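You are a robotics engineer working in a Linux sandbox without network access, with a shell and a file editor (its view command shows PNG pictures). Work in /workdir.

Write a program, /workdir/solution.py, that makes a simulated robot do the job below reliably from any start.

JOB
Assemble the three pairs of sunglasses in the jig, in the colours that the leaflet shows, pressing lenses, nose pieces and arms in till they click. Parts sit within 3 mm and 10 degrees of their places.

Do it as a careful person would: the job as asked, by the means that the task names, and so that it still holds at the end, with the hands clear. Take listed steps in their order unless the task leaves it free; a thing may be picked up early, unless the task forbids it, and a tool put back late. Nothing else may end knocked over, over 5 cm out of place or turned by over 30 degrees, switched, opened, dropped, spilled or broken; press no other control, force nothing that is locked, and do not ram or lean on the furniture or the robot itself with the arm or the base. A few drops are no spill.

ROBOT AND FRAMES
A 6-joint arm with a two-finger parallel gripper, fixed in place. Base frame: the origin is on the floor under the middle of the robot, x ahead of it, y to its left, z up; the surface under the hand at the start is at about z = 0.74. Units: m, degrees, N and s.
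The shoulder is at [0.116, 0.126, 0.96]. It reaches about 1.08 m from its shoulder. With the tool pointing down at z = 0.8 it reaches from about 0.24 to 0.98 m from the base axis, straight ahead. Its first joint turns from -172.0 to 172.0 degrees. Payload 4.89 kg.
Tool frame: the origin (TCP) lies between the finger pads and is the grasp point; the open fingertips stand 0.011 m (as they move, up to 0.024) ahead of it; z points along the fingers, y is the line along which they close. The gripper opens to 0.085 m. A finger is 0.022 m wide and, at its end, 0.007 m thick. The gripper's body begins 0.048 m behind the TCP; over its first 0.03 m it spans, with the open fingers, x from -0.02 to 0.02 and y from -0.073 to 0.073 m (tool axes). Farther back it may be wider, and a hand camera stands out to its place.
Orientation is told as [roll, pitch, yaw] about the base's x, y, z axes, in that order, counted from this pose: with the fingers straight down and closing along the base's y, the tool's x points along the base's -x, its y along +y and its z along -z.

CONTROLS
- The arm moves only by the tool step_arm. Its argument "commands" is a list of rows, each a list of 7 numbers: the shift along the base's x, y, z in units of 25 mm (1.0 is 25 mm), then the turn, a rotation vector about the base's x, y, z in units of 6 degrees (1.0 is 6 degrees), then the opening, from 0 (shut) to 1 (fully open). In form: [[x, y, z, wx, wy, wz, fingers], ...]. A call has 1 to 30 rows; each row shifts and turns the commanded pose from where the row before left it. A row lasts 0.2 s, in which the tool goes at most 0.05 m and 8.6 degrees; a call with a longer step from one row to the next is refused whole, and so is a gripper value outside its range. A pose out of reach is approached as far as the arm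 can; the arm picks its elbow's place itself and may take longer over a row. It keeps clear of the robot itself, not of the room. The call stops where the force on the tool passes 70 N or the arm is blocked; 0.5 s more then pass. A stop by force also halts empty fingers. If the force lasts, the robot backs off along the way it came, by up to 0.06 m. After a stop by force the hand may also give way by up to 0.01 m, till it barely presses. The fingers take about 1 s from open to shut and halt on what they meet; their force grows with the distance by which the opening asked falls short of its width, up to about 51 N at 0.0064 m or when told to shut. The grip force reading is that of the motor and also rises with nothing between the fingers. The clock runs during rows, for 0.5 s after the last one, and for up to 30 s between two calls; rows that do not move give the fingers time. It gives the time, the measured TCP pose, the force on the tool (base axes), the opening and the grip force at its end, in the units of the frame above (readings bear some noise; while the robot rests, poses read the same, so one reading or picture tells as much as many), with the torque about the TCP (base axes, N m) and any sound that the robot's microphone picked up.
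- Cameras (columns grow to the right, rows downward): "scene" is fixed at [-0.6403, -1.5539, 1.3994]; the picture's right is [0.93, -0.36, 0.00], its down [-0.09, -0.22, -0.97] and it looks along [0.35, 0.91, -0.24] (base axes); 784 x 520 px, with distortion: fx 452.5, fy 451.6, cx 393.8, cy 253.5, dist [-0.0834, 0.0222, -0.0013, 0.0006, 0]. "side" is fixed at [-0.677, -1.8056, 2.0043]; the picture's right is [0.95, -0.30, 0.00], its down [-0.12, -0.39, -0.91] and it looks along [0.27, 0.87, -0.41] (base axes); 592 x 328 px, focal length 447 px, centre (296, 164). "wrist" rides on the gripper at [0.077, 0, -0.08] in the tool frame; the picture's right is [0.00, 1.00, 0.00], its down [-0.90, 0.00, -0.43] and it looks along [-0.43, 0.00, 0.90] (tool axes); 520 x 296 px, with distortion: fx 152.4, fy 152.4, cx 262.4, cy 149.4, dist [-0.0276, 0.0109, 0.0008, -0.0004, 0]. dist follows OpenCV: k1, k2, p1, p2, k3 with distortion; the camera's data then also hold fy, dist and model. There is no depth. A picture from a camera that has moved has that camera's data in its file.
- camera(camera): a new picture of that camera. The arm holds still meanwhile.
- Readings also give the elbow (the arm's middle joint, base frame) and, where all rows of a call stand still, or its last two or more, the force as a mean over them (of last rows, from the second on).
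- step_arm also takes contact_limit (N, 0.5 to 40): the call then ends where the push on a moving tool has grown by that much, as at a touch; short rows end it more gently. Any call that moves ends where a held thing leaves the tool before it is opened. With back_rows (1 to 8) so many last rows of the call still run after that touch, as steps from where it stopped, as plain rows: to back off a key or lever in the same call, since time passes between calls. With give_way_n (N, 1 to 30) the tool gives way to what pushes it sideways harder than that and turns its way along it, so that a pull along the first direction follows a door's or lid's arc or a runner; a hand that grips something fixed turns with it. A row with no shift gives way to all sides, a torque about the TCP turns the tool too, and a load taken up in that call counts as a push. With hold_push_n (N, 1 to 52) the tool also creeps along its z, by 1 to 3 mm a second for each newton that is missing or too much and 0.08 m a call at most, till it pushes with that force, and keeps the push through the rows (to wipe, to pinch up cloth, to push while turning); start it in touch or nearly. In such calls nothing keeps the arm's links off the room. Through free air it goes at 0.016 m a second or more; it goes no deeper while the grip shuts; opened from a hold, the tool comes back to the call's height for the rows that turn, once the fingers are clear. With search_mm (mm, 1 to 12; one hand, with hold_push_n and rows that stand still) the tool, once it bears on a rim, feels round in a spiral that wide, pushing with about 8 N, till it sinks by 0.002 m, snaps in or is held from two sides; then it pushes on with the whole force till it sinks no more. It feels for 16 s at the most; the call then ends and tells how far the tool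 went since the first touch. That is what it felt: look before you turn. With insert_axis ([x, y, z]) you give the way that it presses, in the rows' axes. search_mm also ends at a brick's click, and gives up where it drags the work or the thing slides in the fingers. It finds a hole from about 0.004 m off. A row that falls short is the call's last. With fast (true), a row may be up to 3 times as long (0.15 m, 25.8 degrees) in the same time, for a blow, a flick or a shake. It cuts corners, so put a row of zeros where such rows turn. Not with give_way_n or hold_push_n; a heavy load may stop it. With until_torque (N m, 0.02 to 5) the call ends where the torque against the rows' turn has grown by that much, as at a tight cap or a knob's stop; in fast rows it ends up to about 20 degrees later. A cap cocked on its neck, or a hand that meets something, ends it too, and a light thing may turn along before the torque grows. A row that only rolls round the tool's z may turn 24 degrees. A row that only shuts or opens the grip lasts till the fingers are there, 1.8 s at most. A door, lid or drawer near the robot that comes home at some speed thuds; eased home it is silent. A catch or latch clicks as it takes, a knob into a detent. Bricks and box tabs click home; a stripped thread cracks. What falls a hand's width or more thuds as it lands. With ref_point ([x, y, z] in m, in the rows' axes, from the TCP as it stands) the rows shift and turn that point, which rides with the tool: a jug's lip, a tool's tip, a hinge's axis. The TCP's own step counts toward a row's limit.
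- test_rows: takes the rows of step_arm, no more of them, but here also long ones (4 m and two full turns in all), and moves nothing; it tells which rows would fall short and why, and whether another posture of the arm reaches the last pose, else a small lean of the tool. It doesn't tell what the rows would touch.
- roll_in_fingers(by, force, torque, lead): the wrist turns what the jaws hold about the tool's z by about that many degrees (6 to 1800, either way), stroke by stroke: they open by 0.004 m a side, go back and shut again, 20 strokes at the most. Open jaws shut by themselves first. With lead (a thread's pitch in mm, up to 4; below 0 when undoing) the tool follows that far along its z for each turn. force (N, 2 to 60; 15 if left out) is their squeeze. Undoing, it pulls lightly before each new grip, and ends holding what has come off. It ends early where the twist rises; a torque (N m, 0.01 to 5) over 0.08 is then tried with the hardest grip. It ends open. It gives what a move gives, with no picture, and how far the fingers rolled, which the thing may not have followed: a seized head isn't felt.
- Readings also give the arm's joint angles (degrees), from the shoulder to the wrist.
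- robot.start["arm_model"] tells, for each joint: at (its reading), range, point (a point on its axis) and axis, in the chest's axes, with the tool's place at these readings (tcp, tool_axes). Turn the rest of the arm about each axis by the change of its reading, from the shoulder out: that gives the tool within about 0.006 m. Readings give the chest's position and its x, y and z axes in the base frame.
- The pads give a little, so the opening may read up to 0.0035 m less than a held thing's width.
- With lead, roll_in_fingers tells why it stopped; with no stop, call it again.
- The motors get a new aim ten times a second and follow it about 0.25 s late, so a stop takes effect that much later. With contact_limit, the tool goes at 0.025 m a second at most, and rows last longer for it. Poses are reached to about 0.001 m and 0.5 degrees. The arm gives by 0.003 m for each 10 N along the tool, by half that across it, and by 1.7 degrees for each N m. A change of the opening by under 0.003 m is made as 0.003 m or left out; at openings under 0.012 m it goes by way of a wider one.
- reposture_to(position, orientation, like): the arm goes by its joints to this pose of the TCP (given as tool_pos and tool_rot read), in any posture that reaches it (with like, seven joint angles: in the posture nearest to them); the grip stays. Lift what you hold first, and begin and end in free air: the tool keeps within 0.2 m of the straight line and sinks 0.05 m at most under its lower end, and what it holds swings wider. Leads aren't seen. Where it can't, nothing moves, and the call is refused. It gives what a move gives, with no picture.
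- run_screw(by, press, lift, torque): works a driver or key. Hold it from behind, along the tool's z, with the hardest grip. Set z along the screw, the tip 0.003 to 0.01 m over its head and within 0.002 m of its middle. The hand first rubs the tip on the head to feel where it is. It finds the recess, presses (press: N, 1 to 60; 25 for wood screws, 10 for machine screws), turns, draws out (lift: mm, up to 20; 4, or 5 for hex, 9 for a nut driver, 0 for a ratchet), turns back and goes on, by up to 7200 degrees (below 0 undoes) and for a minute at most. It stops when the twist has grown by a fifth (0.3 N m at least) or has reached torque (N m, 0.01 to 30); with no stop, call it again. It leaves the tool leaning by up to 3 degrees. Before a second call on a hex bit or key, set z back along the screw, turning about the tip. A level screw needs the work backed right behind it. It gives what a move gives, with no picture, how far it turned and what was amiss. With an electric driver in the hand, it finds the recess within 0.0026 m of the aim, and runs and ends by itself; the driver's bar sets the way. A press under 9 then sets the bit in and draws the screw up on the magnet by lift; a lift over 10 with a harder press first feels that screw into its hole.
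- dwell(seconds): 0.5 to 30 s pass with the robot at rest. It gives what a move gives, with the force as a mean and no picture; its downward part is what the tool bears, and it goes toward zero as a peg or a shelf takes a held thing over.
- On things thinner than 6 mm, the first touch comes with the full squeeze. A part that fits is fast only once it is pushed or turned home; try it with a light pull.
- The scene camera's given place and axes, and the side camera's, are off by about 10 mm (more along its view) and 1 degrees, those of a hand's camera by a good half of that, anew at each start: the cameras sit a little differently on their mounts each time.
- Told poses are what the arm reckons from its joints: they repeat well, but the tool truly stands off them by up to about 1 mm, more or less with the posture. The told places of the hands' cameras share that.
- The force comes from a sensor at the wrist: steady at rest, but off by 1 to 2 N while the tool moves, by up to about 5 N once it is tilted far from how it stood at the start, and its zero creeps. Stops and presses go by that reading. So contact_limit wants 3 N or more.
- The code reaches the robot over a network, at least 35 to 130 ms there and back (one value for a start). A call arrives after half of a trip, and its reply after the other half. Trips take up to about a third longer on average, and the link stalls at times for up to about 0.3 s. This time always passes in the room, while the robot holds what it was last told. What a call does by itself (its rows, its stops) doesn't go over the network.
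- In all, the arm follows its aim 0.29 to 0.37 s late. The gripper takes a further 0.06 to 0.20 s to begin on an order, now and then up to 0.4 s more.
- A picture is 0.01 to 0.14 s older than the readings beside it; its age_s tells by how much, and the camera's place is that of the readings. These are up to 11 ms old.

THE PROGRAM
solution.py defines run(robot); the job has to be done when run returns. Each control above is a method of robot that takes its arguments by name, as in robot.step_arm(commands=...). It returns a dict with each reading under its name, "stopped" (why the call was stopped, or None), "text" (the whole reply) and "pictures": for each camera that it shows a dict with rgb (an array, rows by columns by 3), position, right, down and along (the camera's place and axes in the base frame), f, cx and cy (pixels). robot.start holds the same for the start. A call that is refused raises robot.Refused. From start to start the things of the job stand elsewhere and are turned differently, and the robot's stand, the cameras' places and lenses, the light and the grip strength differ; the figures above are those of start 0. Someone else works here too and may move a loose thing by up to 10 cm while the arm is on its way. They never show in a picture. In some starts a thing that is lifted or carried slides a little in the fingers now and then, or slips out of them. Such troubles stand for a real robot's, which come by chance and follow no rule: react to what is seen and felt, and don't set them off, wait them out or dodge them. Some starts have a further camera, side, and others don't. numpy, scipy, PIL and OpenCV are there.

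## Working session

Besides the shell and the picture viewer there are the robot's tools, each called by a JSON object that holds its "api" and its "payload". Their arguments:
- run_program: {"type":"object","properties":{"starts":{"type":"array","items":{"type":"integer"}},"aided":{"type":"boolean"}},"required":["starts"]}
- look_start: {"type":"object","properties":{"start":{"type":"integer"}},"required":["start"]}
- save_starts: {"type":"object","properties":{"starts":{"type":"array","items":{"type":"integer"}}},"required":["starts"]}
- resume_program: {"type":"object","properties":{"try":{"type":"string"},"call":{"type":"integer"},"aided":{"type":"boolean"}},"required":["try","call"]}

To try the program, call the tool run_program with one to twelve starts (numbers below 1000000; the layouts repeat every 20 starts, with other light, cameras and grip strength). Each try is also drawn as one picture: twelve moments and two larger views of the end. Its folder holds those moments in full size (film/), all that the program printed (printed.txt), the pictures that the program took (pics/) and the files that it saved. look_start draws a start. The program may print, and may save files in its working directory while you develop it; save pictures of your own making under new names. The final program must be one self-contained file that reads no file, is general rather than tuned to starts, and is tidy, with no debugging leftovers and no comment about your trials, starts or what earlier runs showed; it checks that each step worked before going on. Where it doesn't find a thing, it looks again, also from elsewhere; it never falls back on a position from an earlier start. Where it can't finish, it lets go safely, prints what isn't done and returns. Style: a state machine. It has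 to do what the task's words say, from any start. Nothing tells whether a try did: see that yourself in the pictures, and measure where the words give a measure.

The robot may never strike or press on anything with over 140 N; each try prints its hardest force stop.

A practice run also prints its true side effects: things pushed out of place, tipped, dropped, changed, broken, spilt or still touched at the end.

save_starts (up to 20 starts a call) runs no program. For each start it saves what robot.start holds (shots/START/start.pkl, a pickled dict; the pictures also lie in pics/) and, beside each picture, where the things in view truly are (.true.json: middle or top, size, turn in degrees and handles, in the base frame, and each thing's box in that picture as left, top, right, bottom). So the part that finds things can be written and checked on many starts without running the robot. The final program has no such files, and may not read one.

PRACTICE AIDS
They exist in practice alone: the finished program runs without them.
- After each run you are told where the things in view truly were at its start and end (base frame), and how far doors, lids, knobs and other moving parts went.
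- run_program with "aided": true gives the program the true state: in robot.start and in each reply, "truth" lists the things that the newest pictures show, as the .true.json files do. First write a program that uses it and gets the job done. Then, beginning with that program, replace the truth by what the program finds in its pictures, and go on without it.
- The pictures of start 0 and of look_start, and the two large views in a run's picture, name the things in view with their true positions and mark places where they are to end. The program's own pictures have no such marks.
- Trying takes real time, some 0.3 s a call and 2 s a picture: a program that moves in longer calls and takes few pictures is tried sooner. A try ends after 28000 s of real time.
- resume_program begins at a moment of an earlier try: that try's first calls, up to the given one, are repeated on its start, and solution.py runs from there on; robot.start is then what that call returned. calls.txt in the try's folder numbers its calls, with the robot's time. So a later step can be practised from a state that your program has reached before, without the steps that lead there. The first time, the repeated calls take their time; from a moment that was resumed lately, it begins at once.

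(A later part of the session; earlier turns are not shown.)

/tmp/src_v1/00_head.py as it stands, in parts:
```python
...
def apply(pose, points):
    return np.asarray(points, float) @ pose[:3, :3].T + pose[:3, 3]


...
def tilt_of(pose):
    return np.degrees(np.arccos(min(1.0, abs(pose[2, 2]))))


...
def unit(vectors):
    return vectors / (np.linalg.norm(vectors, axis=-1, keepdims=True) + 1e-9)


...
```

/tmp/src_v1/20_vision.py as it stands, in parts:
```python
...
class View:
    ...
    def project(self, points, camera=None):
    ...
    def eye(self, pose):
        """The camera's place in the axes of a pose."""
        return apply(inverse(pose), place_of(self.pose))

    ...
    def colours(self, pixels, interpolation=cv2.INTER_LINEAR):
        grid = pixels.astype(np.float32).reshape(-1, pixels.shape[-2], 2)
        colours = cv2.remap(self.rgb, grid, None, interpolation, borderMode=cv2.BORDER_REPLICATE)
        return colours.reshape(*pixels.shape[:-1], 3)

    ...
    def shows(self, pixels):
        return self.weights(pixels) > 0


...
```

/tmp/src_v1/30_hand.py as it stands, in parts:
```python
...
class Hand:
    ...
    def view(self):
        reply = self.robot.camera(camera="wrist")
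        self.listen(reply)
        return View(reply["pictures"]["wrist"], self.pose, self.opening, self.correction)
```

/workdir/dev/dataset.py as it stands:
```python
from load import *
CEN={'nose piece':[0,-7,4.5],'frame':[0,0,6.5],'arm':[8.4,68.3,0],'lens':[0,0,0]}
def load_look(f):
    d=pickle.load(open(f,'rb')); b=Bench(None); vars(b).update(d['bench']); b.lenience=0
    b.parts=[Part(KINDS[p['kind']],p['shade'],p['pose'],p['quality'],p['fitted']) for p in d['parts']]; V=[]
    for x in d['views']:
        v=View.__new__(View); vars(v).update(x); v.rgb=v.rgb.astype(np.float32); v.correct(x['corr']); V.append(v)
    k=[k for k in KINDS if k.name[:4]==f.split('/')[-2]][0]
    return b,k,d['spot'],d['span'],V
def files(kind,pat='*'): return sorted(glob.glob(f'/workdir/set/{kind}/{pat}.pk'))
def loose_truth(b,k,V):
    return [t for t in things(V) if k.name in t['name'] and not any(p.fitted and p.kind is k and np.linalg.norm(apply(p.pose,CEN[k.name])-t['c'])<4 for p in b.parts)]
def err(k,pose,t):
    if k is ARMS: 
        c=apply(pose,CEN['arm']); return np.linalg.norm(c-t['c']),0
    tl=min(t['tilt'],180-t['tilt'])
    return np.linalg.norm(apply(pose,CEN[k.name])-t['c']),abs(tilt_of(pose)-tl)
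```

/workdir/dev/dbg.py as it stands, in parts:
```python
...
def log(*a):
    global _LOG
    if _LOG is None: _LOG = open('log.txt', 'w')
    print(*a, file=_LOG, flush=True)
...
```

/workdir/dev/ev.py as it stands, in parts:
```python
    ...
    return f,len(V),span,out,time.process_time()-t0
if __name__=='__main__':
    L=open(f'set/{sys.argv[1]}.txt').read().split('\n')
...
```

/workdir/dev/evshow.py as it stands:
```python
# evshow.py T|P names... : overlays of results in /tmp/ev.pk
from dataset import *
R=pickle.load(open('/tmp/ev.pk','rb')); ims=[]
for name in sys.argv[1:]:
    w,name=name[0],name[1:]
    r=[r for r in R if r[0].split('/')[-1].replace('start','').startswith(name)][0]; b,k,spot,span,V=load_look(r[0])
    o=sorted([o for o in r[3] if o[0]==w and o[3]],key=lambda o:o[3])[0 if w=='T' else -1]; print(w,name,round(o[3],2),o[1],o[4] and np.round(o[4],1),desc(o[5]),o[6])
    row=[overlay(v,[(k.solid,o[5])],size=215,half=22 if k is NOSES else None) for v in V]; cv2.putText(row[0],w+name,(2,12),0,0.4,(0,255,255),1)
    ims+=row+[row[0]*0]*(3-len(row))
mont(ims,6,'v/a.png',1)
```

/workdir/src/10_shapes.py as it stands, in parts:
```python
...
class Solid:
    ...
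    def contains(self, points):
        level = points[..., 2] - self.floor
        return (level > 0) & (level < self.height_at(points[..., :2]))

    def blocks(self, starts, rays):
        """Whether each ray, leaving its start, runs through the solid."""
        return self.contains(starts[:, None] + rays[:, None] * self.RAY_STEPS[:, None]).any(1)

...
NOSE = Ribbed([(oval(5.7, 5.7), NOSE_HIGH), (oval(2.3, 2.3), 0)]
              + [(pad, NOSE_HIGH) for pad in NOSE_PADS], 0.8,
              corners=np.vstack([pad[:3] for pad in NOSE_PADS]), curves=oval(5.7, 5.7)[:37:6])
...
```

View /workdir/v/a.png

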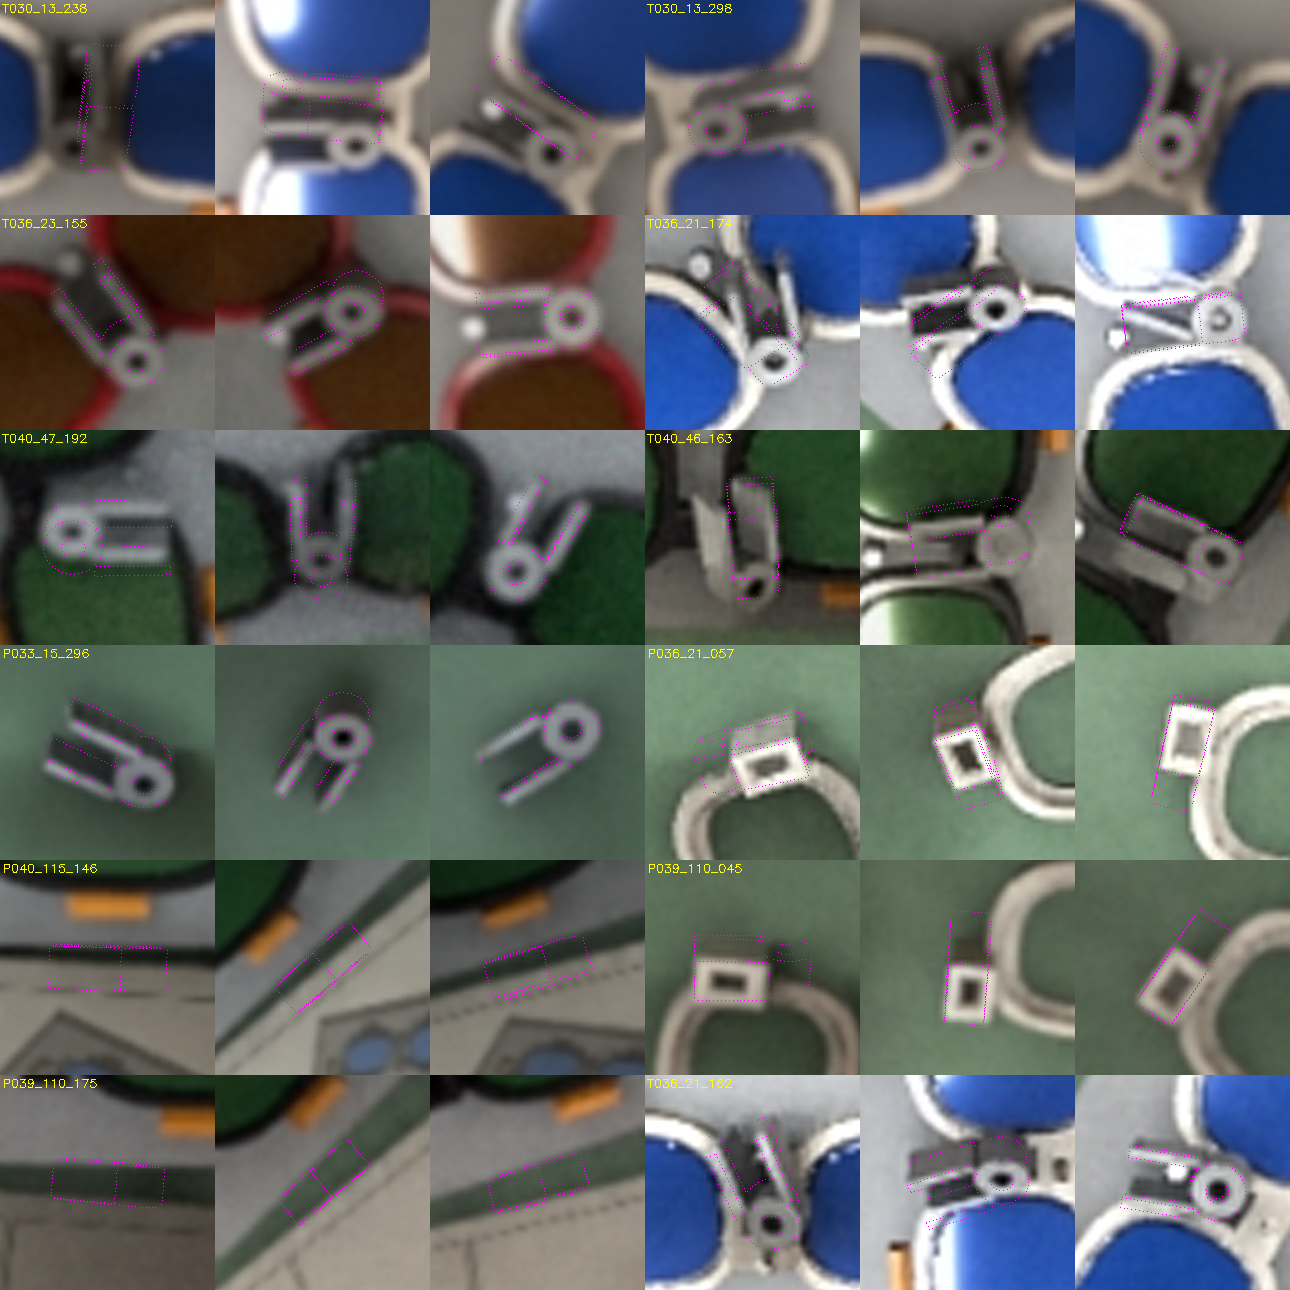

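```bash
cd /workdir && cat > dev/t2.py <<'EOF'
from dataset import *
def surface(S,step=0.6):
    lo,hi=S.points.min(0)-1,S.points.max(0)+1
    grid=np.stack(np.meshgrid(*[np.arange(a,b,step) for a,b in zip(lo,hi)],indexing='ij'),-1)
    inside=S.contains(grid)
    n=-np.stack(np.gradient(ndimage.gaussian_filter(inside*1.0,0.8)),-1)
    skin=ndimage.binary_dilation(inside)&~inside
    return grid[skin],unit(n[skin])
SK,NR=surface(NOSE); print(len(SK))
def shading(view,pose,grey,dbg=None):
    rays=unit(view.eye(pose)-SK); facing=(rays*NR).sum(1); k=np.flatnonzero(facing>0); k=k[~NOSE.blocks(SK[k],rays[k])]
    px=view.project(apply(pose,SK[k])); light=np.maximum(NR[k]@pose[2,:3],0); w=facing[k]
    probe=np.unique(np.round(px),axis=0)
    K=np.exp(-cdist(probe,px,'sqeuclidean')/(2*0.9**2))*w
    cover=K.sum(1); ok=(cover>0.75*np.percentile(cover,80))&view.shows(probe)
    if ok.sum()<10: return np.full(4,np.nan)
    lit=(K@light/cover)[ok]; seen=view.colours(probe[ok])/grey
    lum=seen.mean(1)
    out=[]
    for amb in (0.2,0.35,0.5,0.65,0.8):
        e=np.log(seen+0.1)-np.log((amb+(1-amb)*lit)*lum.mean()/(amb+(1-amb)*lit).mean()+0.1)[:,None]; e-=np.median(e)
        out.append((np.abs(e.mean(1)).mean(),e.std(1).mean(),amb,np.corrcoef(lit,lum)[0,1]))
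    return np.array(min(out))
if __name__=='__main__':
  R=pickle.load(open('/tmp/ev.pk','rb')); rows=[]
  for r in R:
    b,k,spot,span,V=load_look(r[0]); name=r[0].split('/')[-1].replace('start','').rsplit('_',2)[0]
    for o in r[3]:
        if o[3] and (o[0]=='T' or o[3]>0.5):
            t=time.time(); s=np.nanmean([shading(v,o[5],b.grey) for v in V],0)
            rows.append((('P' if o[0]=='P' else 'B' if o[4][0]>2.8 or o[4][1]>10 else 'T' if o[2][2]<748 else 'J'),name,round(tilt_of(o[5])),o[3],s))
  print(time.time()-t)
  for c in 'TJBP':
    X=[r for r in rows if r[0]==c]; print(c,len(X)); print(np.percentile([[r[3],*r[4]] for r in X],[0,10,50,90,100],axis=0).T.round(3).tolist())
  for r in rows:
    if r[0] in 'J' and r[2]>10 or r[0]=='B' or r[0]=='P' and r[3]>0.56: print(r[0],r[1],r[2],round(r[3],2),r[4].round(3).tolist())
EOF
python dev/t2.py
```

```text
3612
0.016293764114379883
T 23
[[0.666, 0.699, 0.814, 0.875, 0.901], [0.072, 0.084, 0.099, 0.14, 0.197], [0.011, 0.014, 0.017, 0.024, 0.025], [0.2, 0.25, 0.3, 0.4, 0.4], [0.79, 0.81, 0.866, 0.904, 0.927]]
J 38
[[0.541, 0.59, 0.698, 0.818, 0.834], [0.067, 0.09, 0.111, 0.18, 0.23], [0.009, 0.011, 0.014, 0.025, 0.036], [0.2, 0.25, 0.35, 0.5, 0.6], [0.04, 0.572, 0.811, 0.876, 0.907]]
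B 12
[[0.434, 0.492, 0.567, 0.689, 0.72], [0.077, 0.151, 0.196, 0.348, 0.369], [0.012, 0.013, 0.02, 0.052, 0.071], [0.35, 0.355, 0.65, 0.8, 0.8], [-0.263, -0.234, -0.026, 0.689, 0.719]]
P 53
[[0.501, 0.504, 0.537, 0.602, 0.859], [0.073, 0.093, 0.212, 0.327, 0.414], [0.015, 0.032, 0.048, 0.064, 0.17], [0.25, 0.36, 0.65, 0.8, 0.8], [-0.437, -0.329, 0.048, 0.316, 0.917]]
B 030_13_238 87 0.43 [0.218, 0.029, 0.8, -0.148]
P 030_13_238 77 0.57 [0.17, 0.108, 0.75, -0.146]
B 036_21_162 0 0.65 [0.185, 0.018, 0.4, 0.582]
B 036_21_165 0 0.69 [0.184, 0.013, 0.35, 0.701]
B 036_21_174 90 0.57 [0.369, 0.019, 0.45, 0.011]
J 036_23_155 12 0.54 [0.086, 0.018, 0.3, 0.887]
B 040_41_155 0 0.72 [0.151, 0.015, 0.35, 0.719]
J 040_41_158 32 0.65 [0.168, 0.011, 0.5, 0.405]
J 040_41_161 30 0.63 [0.163, 0.016, 0.6, 0.254]
J 040_41_164 89 0.72 [0.111, 0.012, 0.3, 0.666]
J 040_41_167 90 0.69 [0.107, 0.014, 0.35, 0.588]
J 040_42_145 90 0.8 [0.115, 0.011, 0.3, 0.742]
J 040_42_148 86 0.71 [0.095, 0.009, 0.3, 0.715]
J 040_42_151 18 0.78 [0.186, 0.013, 0.2, 0.816]
J 040_42_154 19 0.8 [0.172, 0.011, 0.25, 0.811]
B 040_43_144 63 0.62 [0.277, 0.012, 0.8, -0.24]
J 040_43_150 89 0.62 [0.091, 0.014, 0.4, 0.566]
J 040_43_153 81 0.61 [0.067, 0.011, 0.5, 0.654]
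J 040_46_151 16 0.65 [0.23, 0.025, 0.4, 0.574]
J 040_46_154 17 0.66 [0.201, 0.019, 0.4, 0.64]
B 040_46_163 90 0.64 [0.356, 0.024, 0.6, -0.02]
J 040_46_166 34 0.67 [0.189, 0.015, 0.6, 0.04]
B 040_47_183 60 0.49 [0.077, 0.017, 0.5, 0.46]
B 040_47_186 86 0.53 [0.153, 0.038, 0.75, -0.032]
B 040_47_192 7 0.56 [0.184, 0.02, 0.7, -0.07]
B 040_47_195 90 0.49 [0.207, 0.071, 0.75, -0.185]
B 040_47_198 88 0.51 [0.222, 0.054, 0.8, -0.263]
P 033_15_296 0 0.86 [0.093, 0.018, 0.3, 0.891]
P 033_15_302 0 0.85 [0.122, 0.015, 0.3, 0.881]
P 033_15_311 0 0.81 [0.098, 0.019, 0.25, 0.917]
P 036_21_042 90 0.58 [0.319, 0.048, 0.35, 0.224]
P 036_21_057 90 0.61 [0.281, 0.045, 0.55, 0.107]
P 036_39_047 85 0.56 [0.333, 0.054, 0.5, 0.216]
P 036_39_059 90 0.57 [0.299, 0.044, 0.45, 0.365]
P 037_33_046 90 0.58 [0.327, 0.061, 0.6, 0.049]
P 039_110_045 90 0.59 [0.337, 0.051, 0.4, 0.292]
P 039_110_070 63 0.6 [0.073, 0.062, 0.8, -0.241]
P 039_110_153 62 0.58 [0.095, 0.064, 0.8, -0.133]
P 039_110_175 64 0.62 [0.084, 0.061, 0.8, -0.336]
P 039_110_211 89 0.58 [0.117, 0.056, 0.8, -0.216]
P 040_115_146 59 0.6 [0.333, 0.041, 0.25, 0.282]
```

```bash
cd /workdir && cat > dev/t3.py <<'EOF'
from t2 import *
def corr(view,pose,fs,sig=0.9,cov=0.75):
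    rays=unit(view.eye(pose)-SK); facing=(rays*NR).sum(1); k=np.flatnonzero(facing>0); k=k[~NOSE.blocks(SK[k],rays[k])]
    px=view.project(apply(pose,SK[k])); up=NR[k]@pose[2,:3]; w=facing[k]
    probe=np.unique(np.round(px),axis=0)
    K=np.exp(-cdist(probe,px,'sqeuclidean')/(2*sig**2))*w
    cover=K.sum(1); ok=(cover>cov*np.percentile(cover,80))&view.shows(probe)
    lum=view.colours(probe[ok]).mean(1)
    return [np.corrcoef((K@f(up,w)/cover)[ok],lum)[0,1] for f in fs]
fs=[lambda u,w:u.clip(0),lambda u,w:u,lambda u,w:u.clip(0)**.5,lambda u,w:u.clip(0)+.3*w,lambda u,w:u.clip(0)+.7*w,lambda u,w:(u.clip(0)+.15)**.45,lambda u,w:(u.clip(0)+.15*w+.05)**.45,lambda u,w:u.clip(0,.7),lambda u,w:u.clip(0,.55)]
R=pickle.load(open('/tmp/ev.pk','rb')); A=[]
for r in R:
    for o in r[3]:
        if o[0]=='T' and o[3] and o[4][0]<2.8 and o[4][1]<10:
            b,k,spot,span,V=load_look(r[0]); A.append([tilt_of(o[5]),*np.mean([corr(v,o[5],fs) for v in V],0)])
A=np.array(A); print(A[A[:,0]<10].mean(0)); print(A[A[:,0]>10][np.argsort(A[A[:,0]>10,0])])
EOF
python dev/t3.py; python dev/evshow.py T040_41_158 T040_41_161 T040_46_166 T040_46_151
```

```text
3612
[0.7  0.85 0.85 0.84 0.85 0.84 0.84 0.84 0.84 0.84]
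[[11.9   0.89  0.89  0.89  0.89  0.88  0.89  0.89  0.88  0.88]
 [15.72  0.57  0.57  0.56  0.57  0.57  0.57  0.56  0.57  0.56]
 [17.13  0.64  0.64  0.63  0.64  0.63  0.64  0.63  0.63  0.62]
 [17.81  0.82  0.82  0.8   0.81  0.81  0.81  0.81  0.8   0.78]
 [19.29  0.81  0.8   0.8   0.81  0.8   0.8   0.8   0.8   0.79]
 [30.41  0.25  0.26  0.28  0.23  0.2   0.27  0.26  0.27  0.28]
 [32.22  0.41  0.4   0.45  0.42  0.42  0.43  0.44  0.46  0.48]
 [33.99  0.04  0.05  0.08  0.03  0.07  0.06  0.07  0.09  0.3 ]
 [80.72  0.65  0.65  0.65  0.65  0.65  0.66  0.66  0.71  0.68]
 [86.22  0.71  0.72  0.7   0.72  0.71  0.7   0.7   0.56  0.55]
 [89.16  0.57  0.57  0.58  0.54  0.52  0.57  0.56  0.57  0.57]
 [89.46  0.67  0.67  0.68  0.68  0.7   0.67  0.68  0.67  0.67]
 [89.53  0.59  0.59  0.6   0.6   0.6   0.59  0.6   0.58  0.56]
 [89.96  0.74  0.74  0.73  0.74  0.74  0.74  0.74  0.72  0.7 ]]
T 040_41_158 0.65 30 [0.9 2.2] [846.77 -65.29 758.76] yaw -108.0 tilt 32.2 [0.52 0.53 0.51]
T 040_41_161 0.63 30 [0.8 0.4] [848.16 -60.79 765.88] yaw -108.2 tilt 30.4 [0.4  0.4  0.38]
T 040_46_166 0.67 33 [0.5 1. ] [ 706.8  -109.65  766.29] yaw -82.9 tilt 34.0 [0.29 0.27 0.25]
T 040_46_151 0.65 160 [0.9 4.3] [ 636.07 -136.35  751.79] yaw -105.0 tilt 15.7 [0.37 0.35 0.34]
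```

View /workdir/v/a.png

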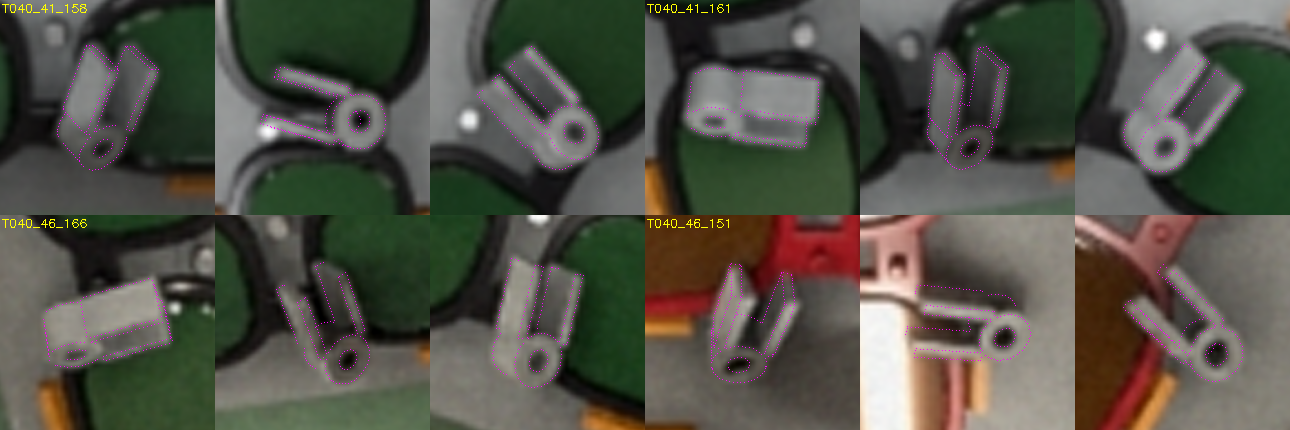

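```bash
cd /workdir && ls src dev && wc -l src/* && cat src/00_head.py src/10_shapes.py
```

```text
dev:
brief.py
build_set.py
cal.pkl
cal0.py
cal1.py
clean_v1.py
corr.pkl
crop.py
dataset.py
dbg.py
drop.py
e1.py
ed.py
ends.py
ev.py
evshow.py
fix.pkl
gl.py
hues.py
lay.py
load.py
looks.py
mk.sh
mont.py
mounts.pkl
ov.py
parts.py
pickset.py
q.py
rect.py
refine.py
reg.py
seg.sh
show.py
slips.py
t.py
t1.py
t2.py
t3.py
t4.py
t5.py
t6.py
t7.py
t8.py
t9.py
white.py
why.py
x1.py
x2.py
x3.py
x4.py
x5.py
x6.py
x7.py
xlib.py

src:
00_head.py
10_shapes.py
20_vision.py
25_fixtures.py
27_leaflet.py
30_hand.py
40_kinds.py
50_bench.py
60_machine.py
  101 src/00_head.py
  184 src/10_shapes.py
  273 src/20_vision.py
   60 src/25_fixtures.py
   36 src/27_leaflet.py
  154 src/30_hand.py
  342 src/40_kinds.py
  246 src/50_bench.py
  508 src/60_machine.py
 1904 total
"""Assembles three pairs of sunglasses in a jig, in the colours that the leaflet shows.

Lengths are in millimetres, angles in degrees and forces in newtons. A pose is a 4 x 4 matrix
in the robot's base frame. Everything is found with the wrist camera, by fitting the outlines
of simple solids to the edges in its pictures. The state machine is the class Assembly.
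"""
import contextlib
import copy
import functools
import itertools
import re
from dataclasses import dataclass, field

import cv2
import numpy as np
from scipy import ndimage
from scipy.optimize import linprog
from scipy.spatial.distance import cdist
from scipy.spatial.transform import Rotation


class Setback(Exception):
    """A step did not work out; the state machine decides how to go on."""


class NoRoom(Setback):
    """A move was not begun, as the hand would not get through."""


# ---------------------------------------------------------------- poses

def shift(x=0.0, y=0.0, z=0.0):
    pose = np.eye(4)
    pose[:3, 3] = x, y, z
    return pose


def turn(x=0.0, y=0.0, z=0.0):
    """The turn by a rotation vector."""
    pose = np.eye(4)
    pose[:3, :3] = cv2.Rodrigues(np.radians([x, y, z]))[0]
    return pose


def moved(pose, change):
    """The pose shifted and turned by six numbers, in its own axes."""
    return pose @ shift(*change[:3]) @ turn(*change[3:6])


def inverse(pose):
    return np.linalg.inv(pose)


def apply(pose, points):
    return np.asarray(points, float) @ pose[:3, :3].T + pose[:3, 3]


def place_of(pose):
    return pose[:3, 3].copy()


def placed(pose, place):
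    """The same orientation at another place."""
    return shift(*(place - pose[:3, 3])) @ pose


def at_height(pose, z):
    return shift(z=z - pose[2, 3]) @ pose


def yaw_of(pose):
    return np.degrees(np.arctan2(-pose[0, 1], pose[1, 1]))


def tilt_of(pose):
    return np.degrees(np.arccos(min(1.0, abs(pose[2, 2]))))


def turn_between(start, end):
    """The rotation vector, in base axes, that leads from one orientation to the other."""
    return Rotation.from_matrix(end[:3, :3] @ start[:3, :3].T).as_rotvec(degrees=True)


def apart(one, other):
    """The level distance between two poses."""
    return np.linalg.norm(one[:2, 3] - other[:2, 3])


def wrapped(angle, period=360.0):
    return (angle + period / 2) % period - period / 2


def unit(vectors):
    return vectors / (np.linalg.norm(vectors, axis=-1, keepdims=True) + 1e-9)


def downward(x, y, z, yaw=0.0, pitch=0.0):
    """A tool pose with the fingers down; a negative pitch swings them away from the camera."""
    return shift(x, y, z) @ turn(z=yaw) @ turn(y=180 + pitch)


# ---------------------------------------------------------------- shapes of the parts

def rectangle(x0, x1, y0, y1):
    return np.array([[x0, y0], [x1, y0], [x1, y1], [x0, y1]], float)


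def oval(half_x, half_y, x=0.0, y=0.0, power=2.0):
    angle = np.linspace(0, 2 * np.pi, 72, endpoint=False)
    cos, sin = np.cos(angle), np.sin(angle)
    radius = (abs(cos / half_x) ** power + abs(sin / half_y) ** power) ** (-1 / power)
    return np.c_[x + radius * cos, y + radius * sin]


def along_outline(outline, spacing):
    """Evenly spaced points on a closed outline, and its direction at each."""
    sides = np.roll(outline, -1, axis=0) - outline
    ends = np.cumsum(np.linalg.norm(sides, axis=1))
    way = np.arange(spacing / 2, ends[-1], spacing)
    side = np.searchsorted(ends, way)
    direction = unit(sides)[side]
    return outline[side] + sides[side] - direction * (ends[side] - way)[:, None], direction


class Solid:
    """A part made of upright prisms that stand on z = floor.

    Each layer is (outline, height). Later layers replace earlier ones, so height 0 cuts a hole.
    With crisp_top, the edges of the top face show even where they lie before the part itself.
    """

    RAY_STEPS = np.r_[np.arange(0.1, 2, 0.2), np.arange(2, 8, 0.6), np.arange(8, 40, 1.5)]

    def __init__(self, layers, spacing, floor=0.0, cell=0.1, crisp_top=False):
        corners = np.vstack([outline for outline, _ in layers])
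        self.origin, self.cell, self.floor = corners.min(0) - 1, cell, floor
        self.radius = np.linalg.norm(corners, axis=1).max()
        self.face = floor + layers[0][1]
        self.middle = np.r_[corners.min(0) + corners.max(0), floor + self.face] / 2
        columns, rows = ((corners.max(0) + 1 - self.origin) / cell).astype(int)
        self.heights = np.zeros((rows, columns), np.float32)
        for outline, height in layers:
            cells = np.round((outline - self.origin) / cell).astype(np.int32)
            cv2.fillPoly(self.heights, [cells], float(height))
        points, directions = [], []
        for outline, _ in layers:
            xy, direction = along_outline(outline, spacing)
            across = direction[:, ::-1] * [3 * cell, -3 * cell]
            low, high = np.sort([self.height_at(xy + across), self.height_at(xy - across)], axis=0)
            for level in (low, high):
                points.append(np.c_[xy, floor + level][high > low])
                directions.append(np.c_[direction, 0 * level][high > low])
        self.points, self.directions = np.vstack(points), np.vstack(directions)
        self.crisp = crisp_top & (self.points[:, 2] > self.points[:, 2].max() - 0.1)
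        every = int(spacing / cell)
        inner = ndimage.minimum_filter(self.heights, int(1.6 / cell))[::every, ::every]
        self.body = np.c_[self.origin + np.argwhere(inner)[:, ::-1] * every * cell,
                          floor + inner[inner > 0] / 2]

    def beyond(self, y):
        """The same solid, with only what lies beyond a y showing."""
        part, kept = copy.copy(self), self.points[:, 1] > y
        part.points, part.directions = self.points[kept], self.directions[kept]
        part.crisp, part.body = self.crisp[kept], self.body[self.body[:, 1] > y]
        return part

    def height_at(self, xy):
        cells = np.round((xy - self.origin) / self.cell).astype(int)
        rows, columns = self.heights.shape
        return self.heights[cells[..., 1].clip(0, rows - 1), cells[..., 0].clip(0, columns - 1)]

    def contains(self, points):
        level = points[..., 2] - self.floor
        return (level > 0) & (level < self.height_at(points[..., :2]))

    def blocks(self, starts, rays):
        """Whether each ray, leaving its start, runs through the solid."""
        return self.contains(starts[:, None] + rays[:, None] * self.RAY_STEPS[:, None]).any(1)

    def on_outline(self, rays):
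        """Which of the edge points lie on the solid's outline as seen along their rays."""
        across = unit(np.cross(rays, self.directions)) * 3 * self.cell
        one, other = (self.blocks(side, rays) | self.blocks(side, -rays)
                      for side in (self.points + across, self.points - across))
        return one != other

    def edges_from(self, eye):
        """The edge points, with their directions, that stand out as seen from the eye."""
        rays = unit(eye - self.points)
        shown = self.on_outline(rays) | (self.crisp & (rays[:, 2] > 0.3))
        return self.points[shown], self.directions[shown]

    @functools.cache
    def plan(self, roll):
        """Its edges as seen from above, around its middle, when it is rolled about its y."""
        points, directions = self.edges_from(apply(turn(y=-roll), [0, 0, 1e5]))
        return apply(turn(y=roll), points - self.middle), apply(turn(y=roll), directions)


class Ribbed(Solid):
    """A solid that may lie any way up, so that its upright edges and all its creases count."""

    def __init__(self, layers, spacing, corners, curves):
        super().__init__(layers, spacing)
        levels = np.arange(self.floor + spacing / 2, self.face, spacing)
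        ribs = np.array([(x, y, z) for x, y in [*corners, *curves] for z in levels])
        self.points = np.vstack([self.points, ribs])
        self.directions = np.vstack([self.directions, 0 * ribs + [0, 0, 1]])
        self.crisp = np.arange(len(self.points)) < len(self.points) - len(curves) * len(levels)

    def edges_from(self, eye):
        rays = unit(eye - self.points)
        creases = self.crisp & ~self.blocks(self.points + 5 * self.cell * rays, rays)
        shown = (self.on_outline(rays) | creases) & (abs((rays * self.directions).sum(1)) < 0.75)
        return self.points[shown], self.directions[shown]


class Edge:
    """A single straight edge, which can be fitted like a solid."""

    def __init__(self, start, end):
        self.points = np.linspace(start, end, 7)

    def edges_from(self, eye):
        return self.points, unit(np.gradient(self.points, axis=0))


SIDES = (-1, 1)
TABLE_ABOUT = 740.0
LENS_POWER = 3.0            # lenses and rims are superellipses
LENS_LONG, LENS_SHORT = 50.0, 38.0
LENS_EDGE, LENS_UNDER, LENS_OVER = 1.3, 1.3, 1.4    # edge thickness; faces from its middle
RIM_X, RIM_TOP, LEDGE_TOP, LENS_SEAT = 34.0, 4.5, 1.8, 3.6
PEG_Y, PEG_TOP, PEG_WIDTH = 10.0, 10.5, 4.0
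SOCKET_X, SOCKET_Y, SOCKET_TOP, SOCKET_FLOOR = 67.0, 8.0, 12.9, 4.3
NOSE_WIDTH, NOSE_LONG, NOSE_HIGH = 12.4, 24.7, 9.0
ARM_THICK, ARM_LONG = 4.0, 136.5
PLATE_TOP, BOARD_TOP, POST_TOP, RACK_TOP, SLOT_FLOOR = 10.0, 8.0, 22.0, 40.0, 5.0

# A frame lies on its front; x runs from lens to lens, y towards the brow.
FRAME = Solid([(rectangle(-9, 9, 5, 15), RIM_TOP), (oval(2, 2, 0, PEG_Y), PEG_TOP)]
              + [layer for side in SIDES for layer in (
                  (oval(29.5, 23.5, side * RIM_X, power=LENS_POWER), RIM_TOP),
                  (oval(25.5, 19.5, side * RIM_X, power=LENS_POWER), LEDGE_TOP),
                  (oval(22.6, 16.6, side * RIM_X, power=LENS_POWER), 0),
                  (rectangle(-5, 5, -7, 7) + [side * SOCKET_X, SOCKET_Y], SOCKET_TOP))], 2.0)
LENS_OUTLINE = oval(LENS_LONG / 2, LENS_SHORT / 2, power=LENS_POWER)
LENS = Solid([(LENS_OUTLINE, LENS_EDGE)], 1.5, floor=-LENS_EDGE / 2)
LENS_FACE = Solid([(LENS_OUTLINE, 0.2)], 1.5, floor=LENS_EDGE / 2 - 0.2)    # what shows its tint
# A nose piece's origin lies under its hole; its pads point along -y.
NOSE_PADS = [rectangle(side * 4.15, side * 6.2, -19, -4) for side in SIDES]
NOSE = Ribbed([(oval(5.7, 5.7), NOSE_HIGH), (oval(2.3, 2.3), 0)]
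              + [(pad, NOSE_HIGH) for pad in NOSE_PADS], 0.8,
              corners=np.vstack([pad[:3] for pad in NOSE_PADS]), curves=oval(5.7, 5.7)[:37:6])
# An arm's origin is the end of its tenon; y runs along it and its hook bends towards x.
ARM = Solid([(np.array([[4, 0], [4, 8.5], [6, 8.5], [3.6, 100.6], [12.7, 122.8], [22.6, ARM_LONG],
                        [15.6, ARM_LONG], [3.5, 122.8], [-3.6, 100.6], [-6, 8.5], [-4, 8.5],
                        [-4, 0]]), ARM_THICK)], 1.5, floor=-ARM_THICK / 2)
RACKED_ARM = ARM.beyond(RACK_TOP)
SHOULDERS = [Edge((side * 6, 8.5, -0.6), (side * 6, 8.5, 0.6)) for side in SIDES]
UPRIGHT = turn(z=-90) @ turn(x=90)      # stands an arm up, its hook towards -y

# The fixtures' origins lie on the table, under their middles; x runs along them.
PLATE = Solid([(rectangle(-124, 124, -89, 89), PLATE_TOP)], 4.0, cell=0.4)
NESTS = [shift(x, 0, PLATE_TOP) @ turn(z=-90) for x in (-85, 0, 85)]
LOCATORS = Solid([(outline + nest[:2, 3], height)
                  for nest in NESTS for side in SIDES
                  for chamfer, height in ((0, 1.7), (2, 3.8))
                  for outline in (rectangle(24.2 + chamfer, 29.4, side * 26, side * 42),
                                  rectangle(-24.2 - chamfer, -29.4, side * 26, side * 42),
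                                  rectangle(0, 16, side * (72.4 + chamfer), side * 77.6))],
                 2.0, floor=PLATE_TOP)
BOARD = Solid([(rectangle(-114, 114, -69.5, 69.5), BOARD_TOP)], 4.0, cell=0.4)
POST = Solid([(oval(12, 12), POST_TOP)], 1.5, floor=-POST_TOP)
POST_ROWS = (32.5, -32.5)
POSTS = [shift(x, y, POST_TOP) for y in POST_ROWS for x in (-85, 0, 85)]
RACK = Solid([(rectangle(-115.3, 115.3, -16.1, 16.1), RACK_TOP)], 4.0, cell=0.4)
FULL_RACK = Solid([(rectangle(-128, 128, -8, 8), SLOT_FLOOR + ARM_LONG)], 4.0, cell=0.4)
SLOTS = [shift(x, 0, SLOT_FLOOR) @ turn(z=yaw) @ UPRIGHT
         for x in range(-100, 101, 40) for yaw in (0, 180)]

# The leaflet's origin is its middle; x runs up the page and y to the reader's left.
LEAFLET = Solid([(rectangle(-147, 147, -210, 210), 0.5)], 6.0, floor=-0.5, cell=0.5, crisp_top=True)
STAND = Solid([(rectangle(-152, 150, -212, 212), 150)], 6.0, floor=-147, cell=0.5)
ON_STAND = shift(z=5.5) @ turn(y=-60) @ shift(x=147)
```

```bash
cd /workdir && cat src/20_vision.py
```

```text
# ---------------------------------------------------------------- pictures

def fingertip_reach(opening):
    """How far the fingertips stand ahead of the TCP."""
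    return np.interp(opening, [0, 12, 20, 35, 38, 50, 60, 85],
                     [23.9, 24.2, 24.0, 23.0, 22.6, 20.8, 18.7, 10.8])


def hand_boxes(opening):
    """The gripper as boxes (x0, x1, y0, y1, z0, z1) in the tool frame."""
    inner, tip = opening / 2, fingertip_reach(opening)
    half = [(-11, 11, inner, inner + 7.3, tip - 38, tip),
            (-8, 8, inner + 7, inner + 13, tip - 38, tip - 5.5),
            (-14, 14, inner + 2, inner + 24, tip - 62, tip - 32),
            (-18, 18, inner + 2, inner + 34, -48, tip - 44),
            (-20, 20, 0, 73, -75, -46)]
    return [(x0, x1, side * y0, side * y1, z0, z1)
            for x0, x1, y0, y1, z0, z1 in half for side in SIDES]


def box_corners(boxes):
    ends = np.array(list(itertools.product((0, 1), repeat=3)))
    return np.reshape(boxes, (-1, 3, 2))[:, range(3), ends]


class View:
    """A picture of the wrist camera and the pose from which it was taken."""

    def __init__(self, picture, tool, opening, correction):
        self.rgb = np.asarray(picture["rgb"], np.float32)
        self.focal = np.array([picture["f"], picture.get("fy", picture["f"])])
        self.centre = np.array([picture["cx"], picture["cy"]])
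        self.distortion = np.array(picture.get("dist", np.zeros(5)), float)
        self.told = shift(*np.array(picture["position"]) * 1000)
        axes = np.array([picture["right"], picture["down"], picture["along"]]).T
        self.told[:3, :3] = Rotation.from_matrix(axes).as_matrix()
        self.tool, self.opening = tool, opening
        self.correct(correction)

    def correct(self, correction):
        """Sets the camera's true pose, and marks the pixels that the gripper leaves free."""
        self.pose = self.told @ correction
        self.free = np.zeros(self.rgb.shape[:2], np.float32)
        self.free[3:-2, 2:-2] = 1
        for corners in box_corners(hand_boxes(self.opening)):
            self.cover(apply(self.tool, corners))
        return self

    def cover(self, corners):
        """Leaves out the pixels behind a convex body."""
        hull = cv2.convexHull(np.round(self.project(corners)).astype(np.int32))
        cv2.fillConvexPoly(self.free, hull, 0)
        cv2.polylines(self.free, [hull], True, 0, 3)

    def discount(self, points):
        """Gives less weight to the pixels along edges that are known to be of something else."""
        known = np.zeros_like(self.free)
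        for pixel in np.round(self.project(points)).astype(int).tolist():
            cv2.circle(known, pixel, 2, 0.5, -1)
        self.free = np.minimum(self.free, 1 - known)

    def project(self, points, camera=None):
        camera = self.pose if camera is None else camera
        local = (points - camera[:3, 3]) @ camera[:3, :3]
        depth = np.maximum(local[..., 2], 5.0)
        x, y = local[..., 0] / depth, local[..., 1] / depth
        k1, k2, p1, p2, k3 = self.distortion
        r2 = np.minimum(x * x + y * y, 5.0)
        gain = 1 + r2 * (k1 + r2 * (k2 + r2 * k3))
        bent = np.stack([x * gain + 2 * p1 * x * y + p2 * (r2 + 2 * x * x),
                         y * gain + 2 * p2 * x * y + p1 * (r2 + 2 * y * y)], -1)
        return self.centre + self.focal * bent

    def tinted(self, tint, others):
        """The same view, showing only how much of a tint each pixel has that the others lack."""
        _, sizes, axes = np.linalg.svd(unit(np.array(others)), full_matrices=False)
        own = tint - axes[sizes > 0.1].T @ axes[sizes > 0.1] @ tint
        view, share = copy.copy(self), np.maximum(100 * self.rgb @ own / (own @ own), 0)
        view.rgb = np.dstack(3 * [share.astype(np.float32)])
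        view.free = self.free * ~ndimage.binary_dilation(self.rgb.max(2) > 240, iterations=3)
        return view

    def eye(self, pose):
        """The camera's place in the axes of a pose."""
        return apply(inverse(pose), place_of(self.pose))

    def fingertips(self):
        return self.tool @ shift(z=fingertip_reach(self.opening) - 3)

    def colours(self, pixels, interpolation=cv2.INTER_LINEAR):
        grid = pixels.astype(np.float32).reshape(-1, pixels.shape[-2], 2)
        colours = cv2.remap(self.rgb, grid, None, interpolation, borderMode=cv2.BORDER_REPLICATE)
        return colours.reshape(*pixels.shape[:-1], 3)

    def weights(self, pixels):
        rows, columns = self.free.shape
        cells = np.round(pixels).astype(int)
        return self.free[cells[..., 1].clip(0, rows - 1), cells[..., 0].clip(0, columns - 1)]

    def shows(self, pixels):
        return self.weights(pixels) > 0


# ---------------------------------------------------------------- fitting solids to edges

class Trace:
    """The picture's edges that lie next to the outline of a solid at a supposed pose."""

    STEP = 0.25

    def __init__(self, view, edges, pose, reach):
        points, directions = edges
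        pixels = view.project(apply(pose, points))
        ahead = view.project(apply(pose, points + 0.1 * directions))
        shown = view.shows(pixels)
        self.view, self.points = view, points[shown]
        self.normals = unit(ahead - pixels)[shown][:, ::-1] * [1, -1]
        self.pixels, self.strength = pixels[shown], view.weights(pixels[shown])
        if shown.any():
            self.snap_to_edges(reach)

    def snap_to_edges(self, reach):
        offsets = np.arange(-reach - 1.5, reach + 1.51, self.STEP)
        across = self.pixels[:, None] + self.normals[:, None] * offsets[:, None]
        along = self.normals[:, None, ::-1] * [0.6, -0.6]
        profile = sum(self.view.colours(across + k * along, cv2.INTER_CUBIC)
                      for k in (-1, 0, 1)) / 3
        slope = ndimage.gaussian_filter1d(profile, 0.5 / self.STEP, axis=1, order=1) / self.STEP
        slope = np.linalg.norm(slope, axis=2)
        peaks = (slope > np.roll(slope, 1, 1)) & (slope >= np.roll(slope, -1, 1))
        appeal = np.sqrt(slope) * peaks * (abs(offsets) <= reach) / (1 + (offsets / reach) ** 2)
        each, best = np.arange(len(slope)), appeal.argmax(1).clip(1, len(offsets) - 2)
        before, top, after = (slope[each, best + k] for k in (-1, 0, 1))
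        fraction = (0.5 * (after - before) / np.maximum(2 * top - before - after, 1e-6)).clip(-1, 1)
        self.pixels = self.pixels + self.normals * (offsets[best] + fraction * self.STEP)[:, None]
        self.strength *= (appeal.max(1) > 0) * top ** 2 / (top ** 2 + 6.0 ** 2)

    def misses(self, pose, camera=None):
        """By how many pixels each point of the outline misses its edge."""
        pixels = self.view.project(apply(pose, self.points), camera)
        return ((pixels - self.pixels) * self.normals).sum(1)

    def support(self, pose):
        return self.strength / (1 + (self.misses(pose) / 0.7) ** 4)


def robust_solve(misses, strength, start, spread, scale):
    """Gauss-Newton with outliers weighted down; spread tells how far each number may be from 0."""
    values, free = start.copy(), np.flatnonzero(spread)
    prior = np.diag(1 / np.asarray(spread, float)[free] ** 2)
    first = misses(values)
    jacobian = np.array([misses(values + 0.02 * np.eye(len(values))[k]) - first
                         for k in free]).T / 0.02
    for _ in range(6):
        error = first + jacobian @ (values - start)[free]
        weighted = jacobian.T * strength / (1 + (error / scale) ** 2) ** 2
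        values[free] -= np.linalg.solve(weighted @ jacobian + prior,
                                        weighted @ error + prior @ values[free])
    return values


@dataclass
class Sighting:
    pose: np.ndarray
    quality: float          # the share of the outline that the pictures confirm


LEVEL = (20, 20, 0, 0, 0, 20)
AFLOAT = (20, 20, 20, 0, 0, 20)
LOOSE = (20, 20, 20, 30, 30, 20)
STEADY = (1, 1, 0, 0, 0, 1)
WIDE, CLOSE, FINE = (6, 4, 3, 2, 1.5), (3, 2, 1.5, 1.5), (2, 1.5)       # reaches, in pixels


def fit(solid, guess, views, spread=LEVEL, reaches=(4, 3, 2, 1.5), axes=None):
    """Moves a solid from a guessed pose until its outline lies on the edges in the views.

    spread tells how far it may shift and turn in the given axes, by default those of the base.
    """
    axes = shift(*guess[:3, 3]) if axes is None else axes
    offset, change, pose, traced = inverse(axes) @ guess, np.zeros(6), guess, None
    for reach in reaches:
        if traced is None or abs(change - traced).max() > 2:
            edges = [solid.edges_from(view.eye(pose)) for view in views]
            traced = change
        traces = [Trace(view, shown, pose, reach) for view, shown in zip(views, edges)]

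        def misses(values):
            return np.concatenate([trace.misses(moved(axes, values) @ offset) for trace in traces])

        strength = np.concatenate([trace.strength for trace in traces])
        change = robust_solve(misses, strength, change, spread, 0.6 * reach)
        pose = moved(axes, change) @ offset
    support = np.concatenate([trace.support(pose) for trace in traces])
    expected = sum(len(points) for points, _ in edges)
    return Sighting(pose, support.sum() / max(len(support), 0.35 * expected, 1))


def edge_map(view, grid):
    """The edges on a grid of points, as complex numbers whose angle is twice their direction."""
    pixels = view.project(grid)
    plan = cv2.GaussianBlur(view.colours(pixels), (0, 0), 0.7)
    down, right = np.gradient(plan, axis=(0, 1))
    edges = ((right + 1j * down) ** 2).sum(2)
    edges *= view.weights(pixels) / (abs(edges) + 7.0 ** 2)
    return cv2.GaussianBlur(np.dstack([edges.real, edges.imag]).astype(np.float32), (0, 0), 0.7)


def search(solid, view, around, span, cell, yaws, roll=0):
    """Likely poses of a solid in the x-y plane of a pose, up to span (x, y) away from it."""
    points, directions = solid.plan(roll)
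    margin = int(np.linalg.norm(points[:, :2], axis=1).max() / cell) + 2
    xs, ys = (cell * np.arange(-(half // cell) - margin, half // cell + margin + 1)
              for half in span)
    grid = np.stack(np.broadcast_arrays(xs, ys[:, None], solid.face), -1)
    edges = edge_map(view, apply(around, grid))
    best_score, best_yaw = -1.0, 0.0
    for yaw in yaws:
        cells = np.round(apply(turn(z=yaw), points) / cell).astype(int) + margin
        doubled = -(apply(turn(z=yaw), directions) @ [1, 1j, 0]) ** 2 / len(cells)
        pattern = np.zeros((2 * margin + 1, 2 * margin + 1, 2), np.float32)
        np.add.at(pattern, (cells[:, 1], cells[:, 0]), np.c_[doubled.real, doubled.imag])
        score = cv2.matchTemplate(edges, pattern, cv2.TM_CCORR)
        best_yaw = np.where(score > best_score, yaw, best_yaw)
        best_score = np.maximum(score, best_score)
    peaks = (best_score == ndimage.maximum_filter(best_score, 9)) & (best_score > 0.15)
    centred = shift(*-apply(turn(y=roll), solid.middle)[:2]) @ turn(y=roll)
    return [Sighting(around @ shift(xs[column + margin], ys[row + margin])
                     @ turn(z=best_yaw[row, column]) @ centred, best_score[row, column])
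            for row, column in np.argwhere(peaks)]


def leading(sightings, count):
    """The poses of the best sightings."""
    return [seen.pose for seen in sorted(sightings, key=lambda seen: -seen.quality)[:count]]


def best_fit(solid, guesses, views, spread=LEVEL, reaches=(4, 3, 2, 1.5)):
    fits = [fit(solid, guess, views, spread, reaches) for guess in guesses]
    return max(fits, key=lambda sighting: sighting.quality, default=Sighting(np.eye(4), 0.0))


# ---------------------------------------------------------------- colours

# Red, green and blue as shares of those of the jig's grey plate.
PLASTICS = {"white": (1.05, 1.05, 0.95), "red": (0.7, 0.25, 0.23), "black": (0.24, 0.25, 0.22)}
TINTS = {"blue": (0.26, 0.53, 1.1), "brown": (0.6, 0.36, 0.17), "green": (0.27, 0.5, 0.28)}


def colour_at(points, views, percentile=35):
    """The colour that the views show at these points, leaving out glints."""
    samples = [np.full(3, 255.0)]
    for view in views:
        pixels = view.project(points)
        samples.append(view.colours(pixels)[view.shows(pixels)])
    return np.percentile(np.vstack(samples), percentile, axis=0)


def colour_gap(colour, other):
    """How unlike two colours are; hue counts for more than brightness."""
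    ratio = np.log((np.asarray(colour) + 0.03) / (np.asarray(other) + 0.03))
    return np.linalg.norm(ratio - 0.6 * ratio.mean())


def colour_name(colour, palette):
    return min(palette, key=lambda name: colour_gap(colour, palette[name]), default="")


def has_hue(colour, model):
    """Whether a colour is the model's, only lighter or darker and a little more or less vivid."""
    hue, wanted = (logs - logs.mean() for logs in np.log(np.add([colour, model], 0.03)))
    vividness = np.clip(hue @ wanted / (wanted @ wanted + 1e-9), 0.7, 1.6)
    return np.linalg.norm(hue - vividness * wanted) < 0.19
```

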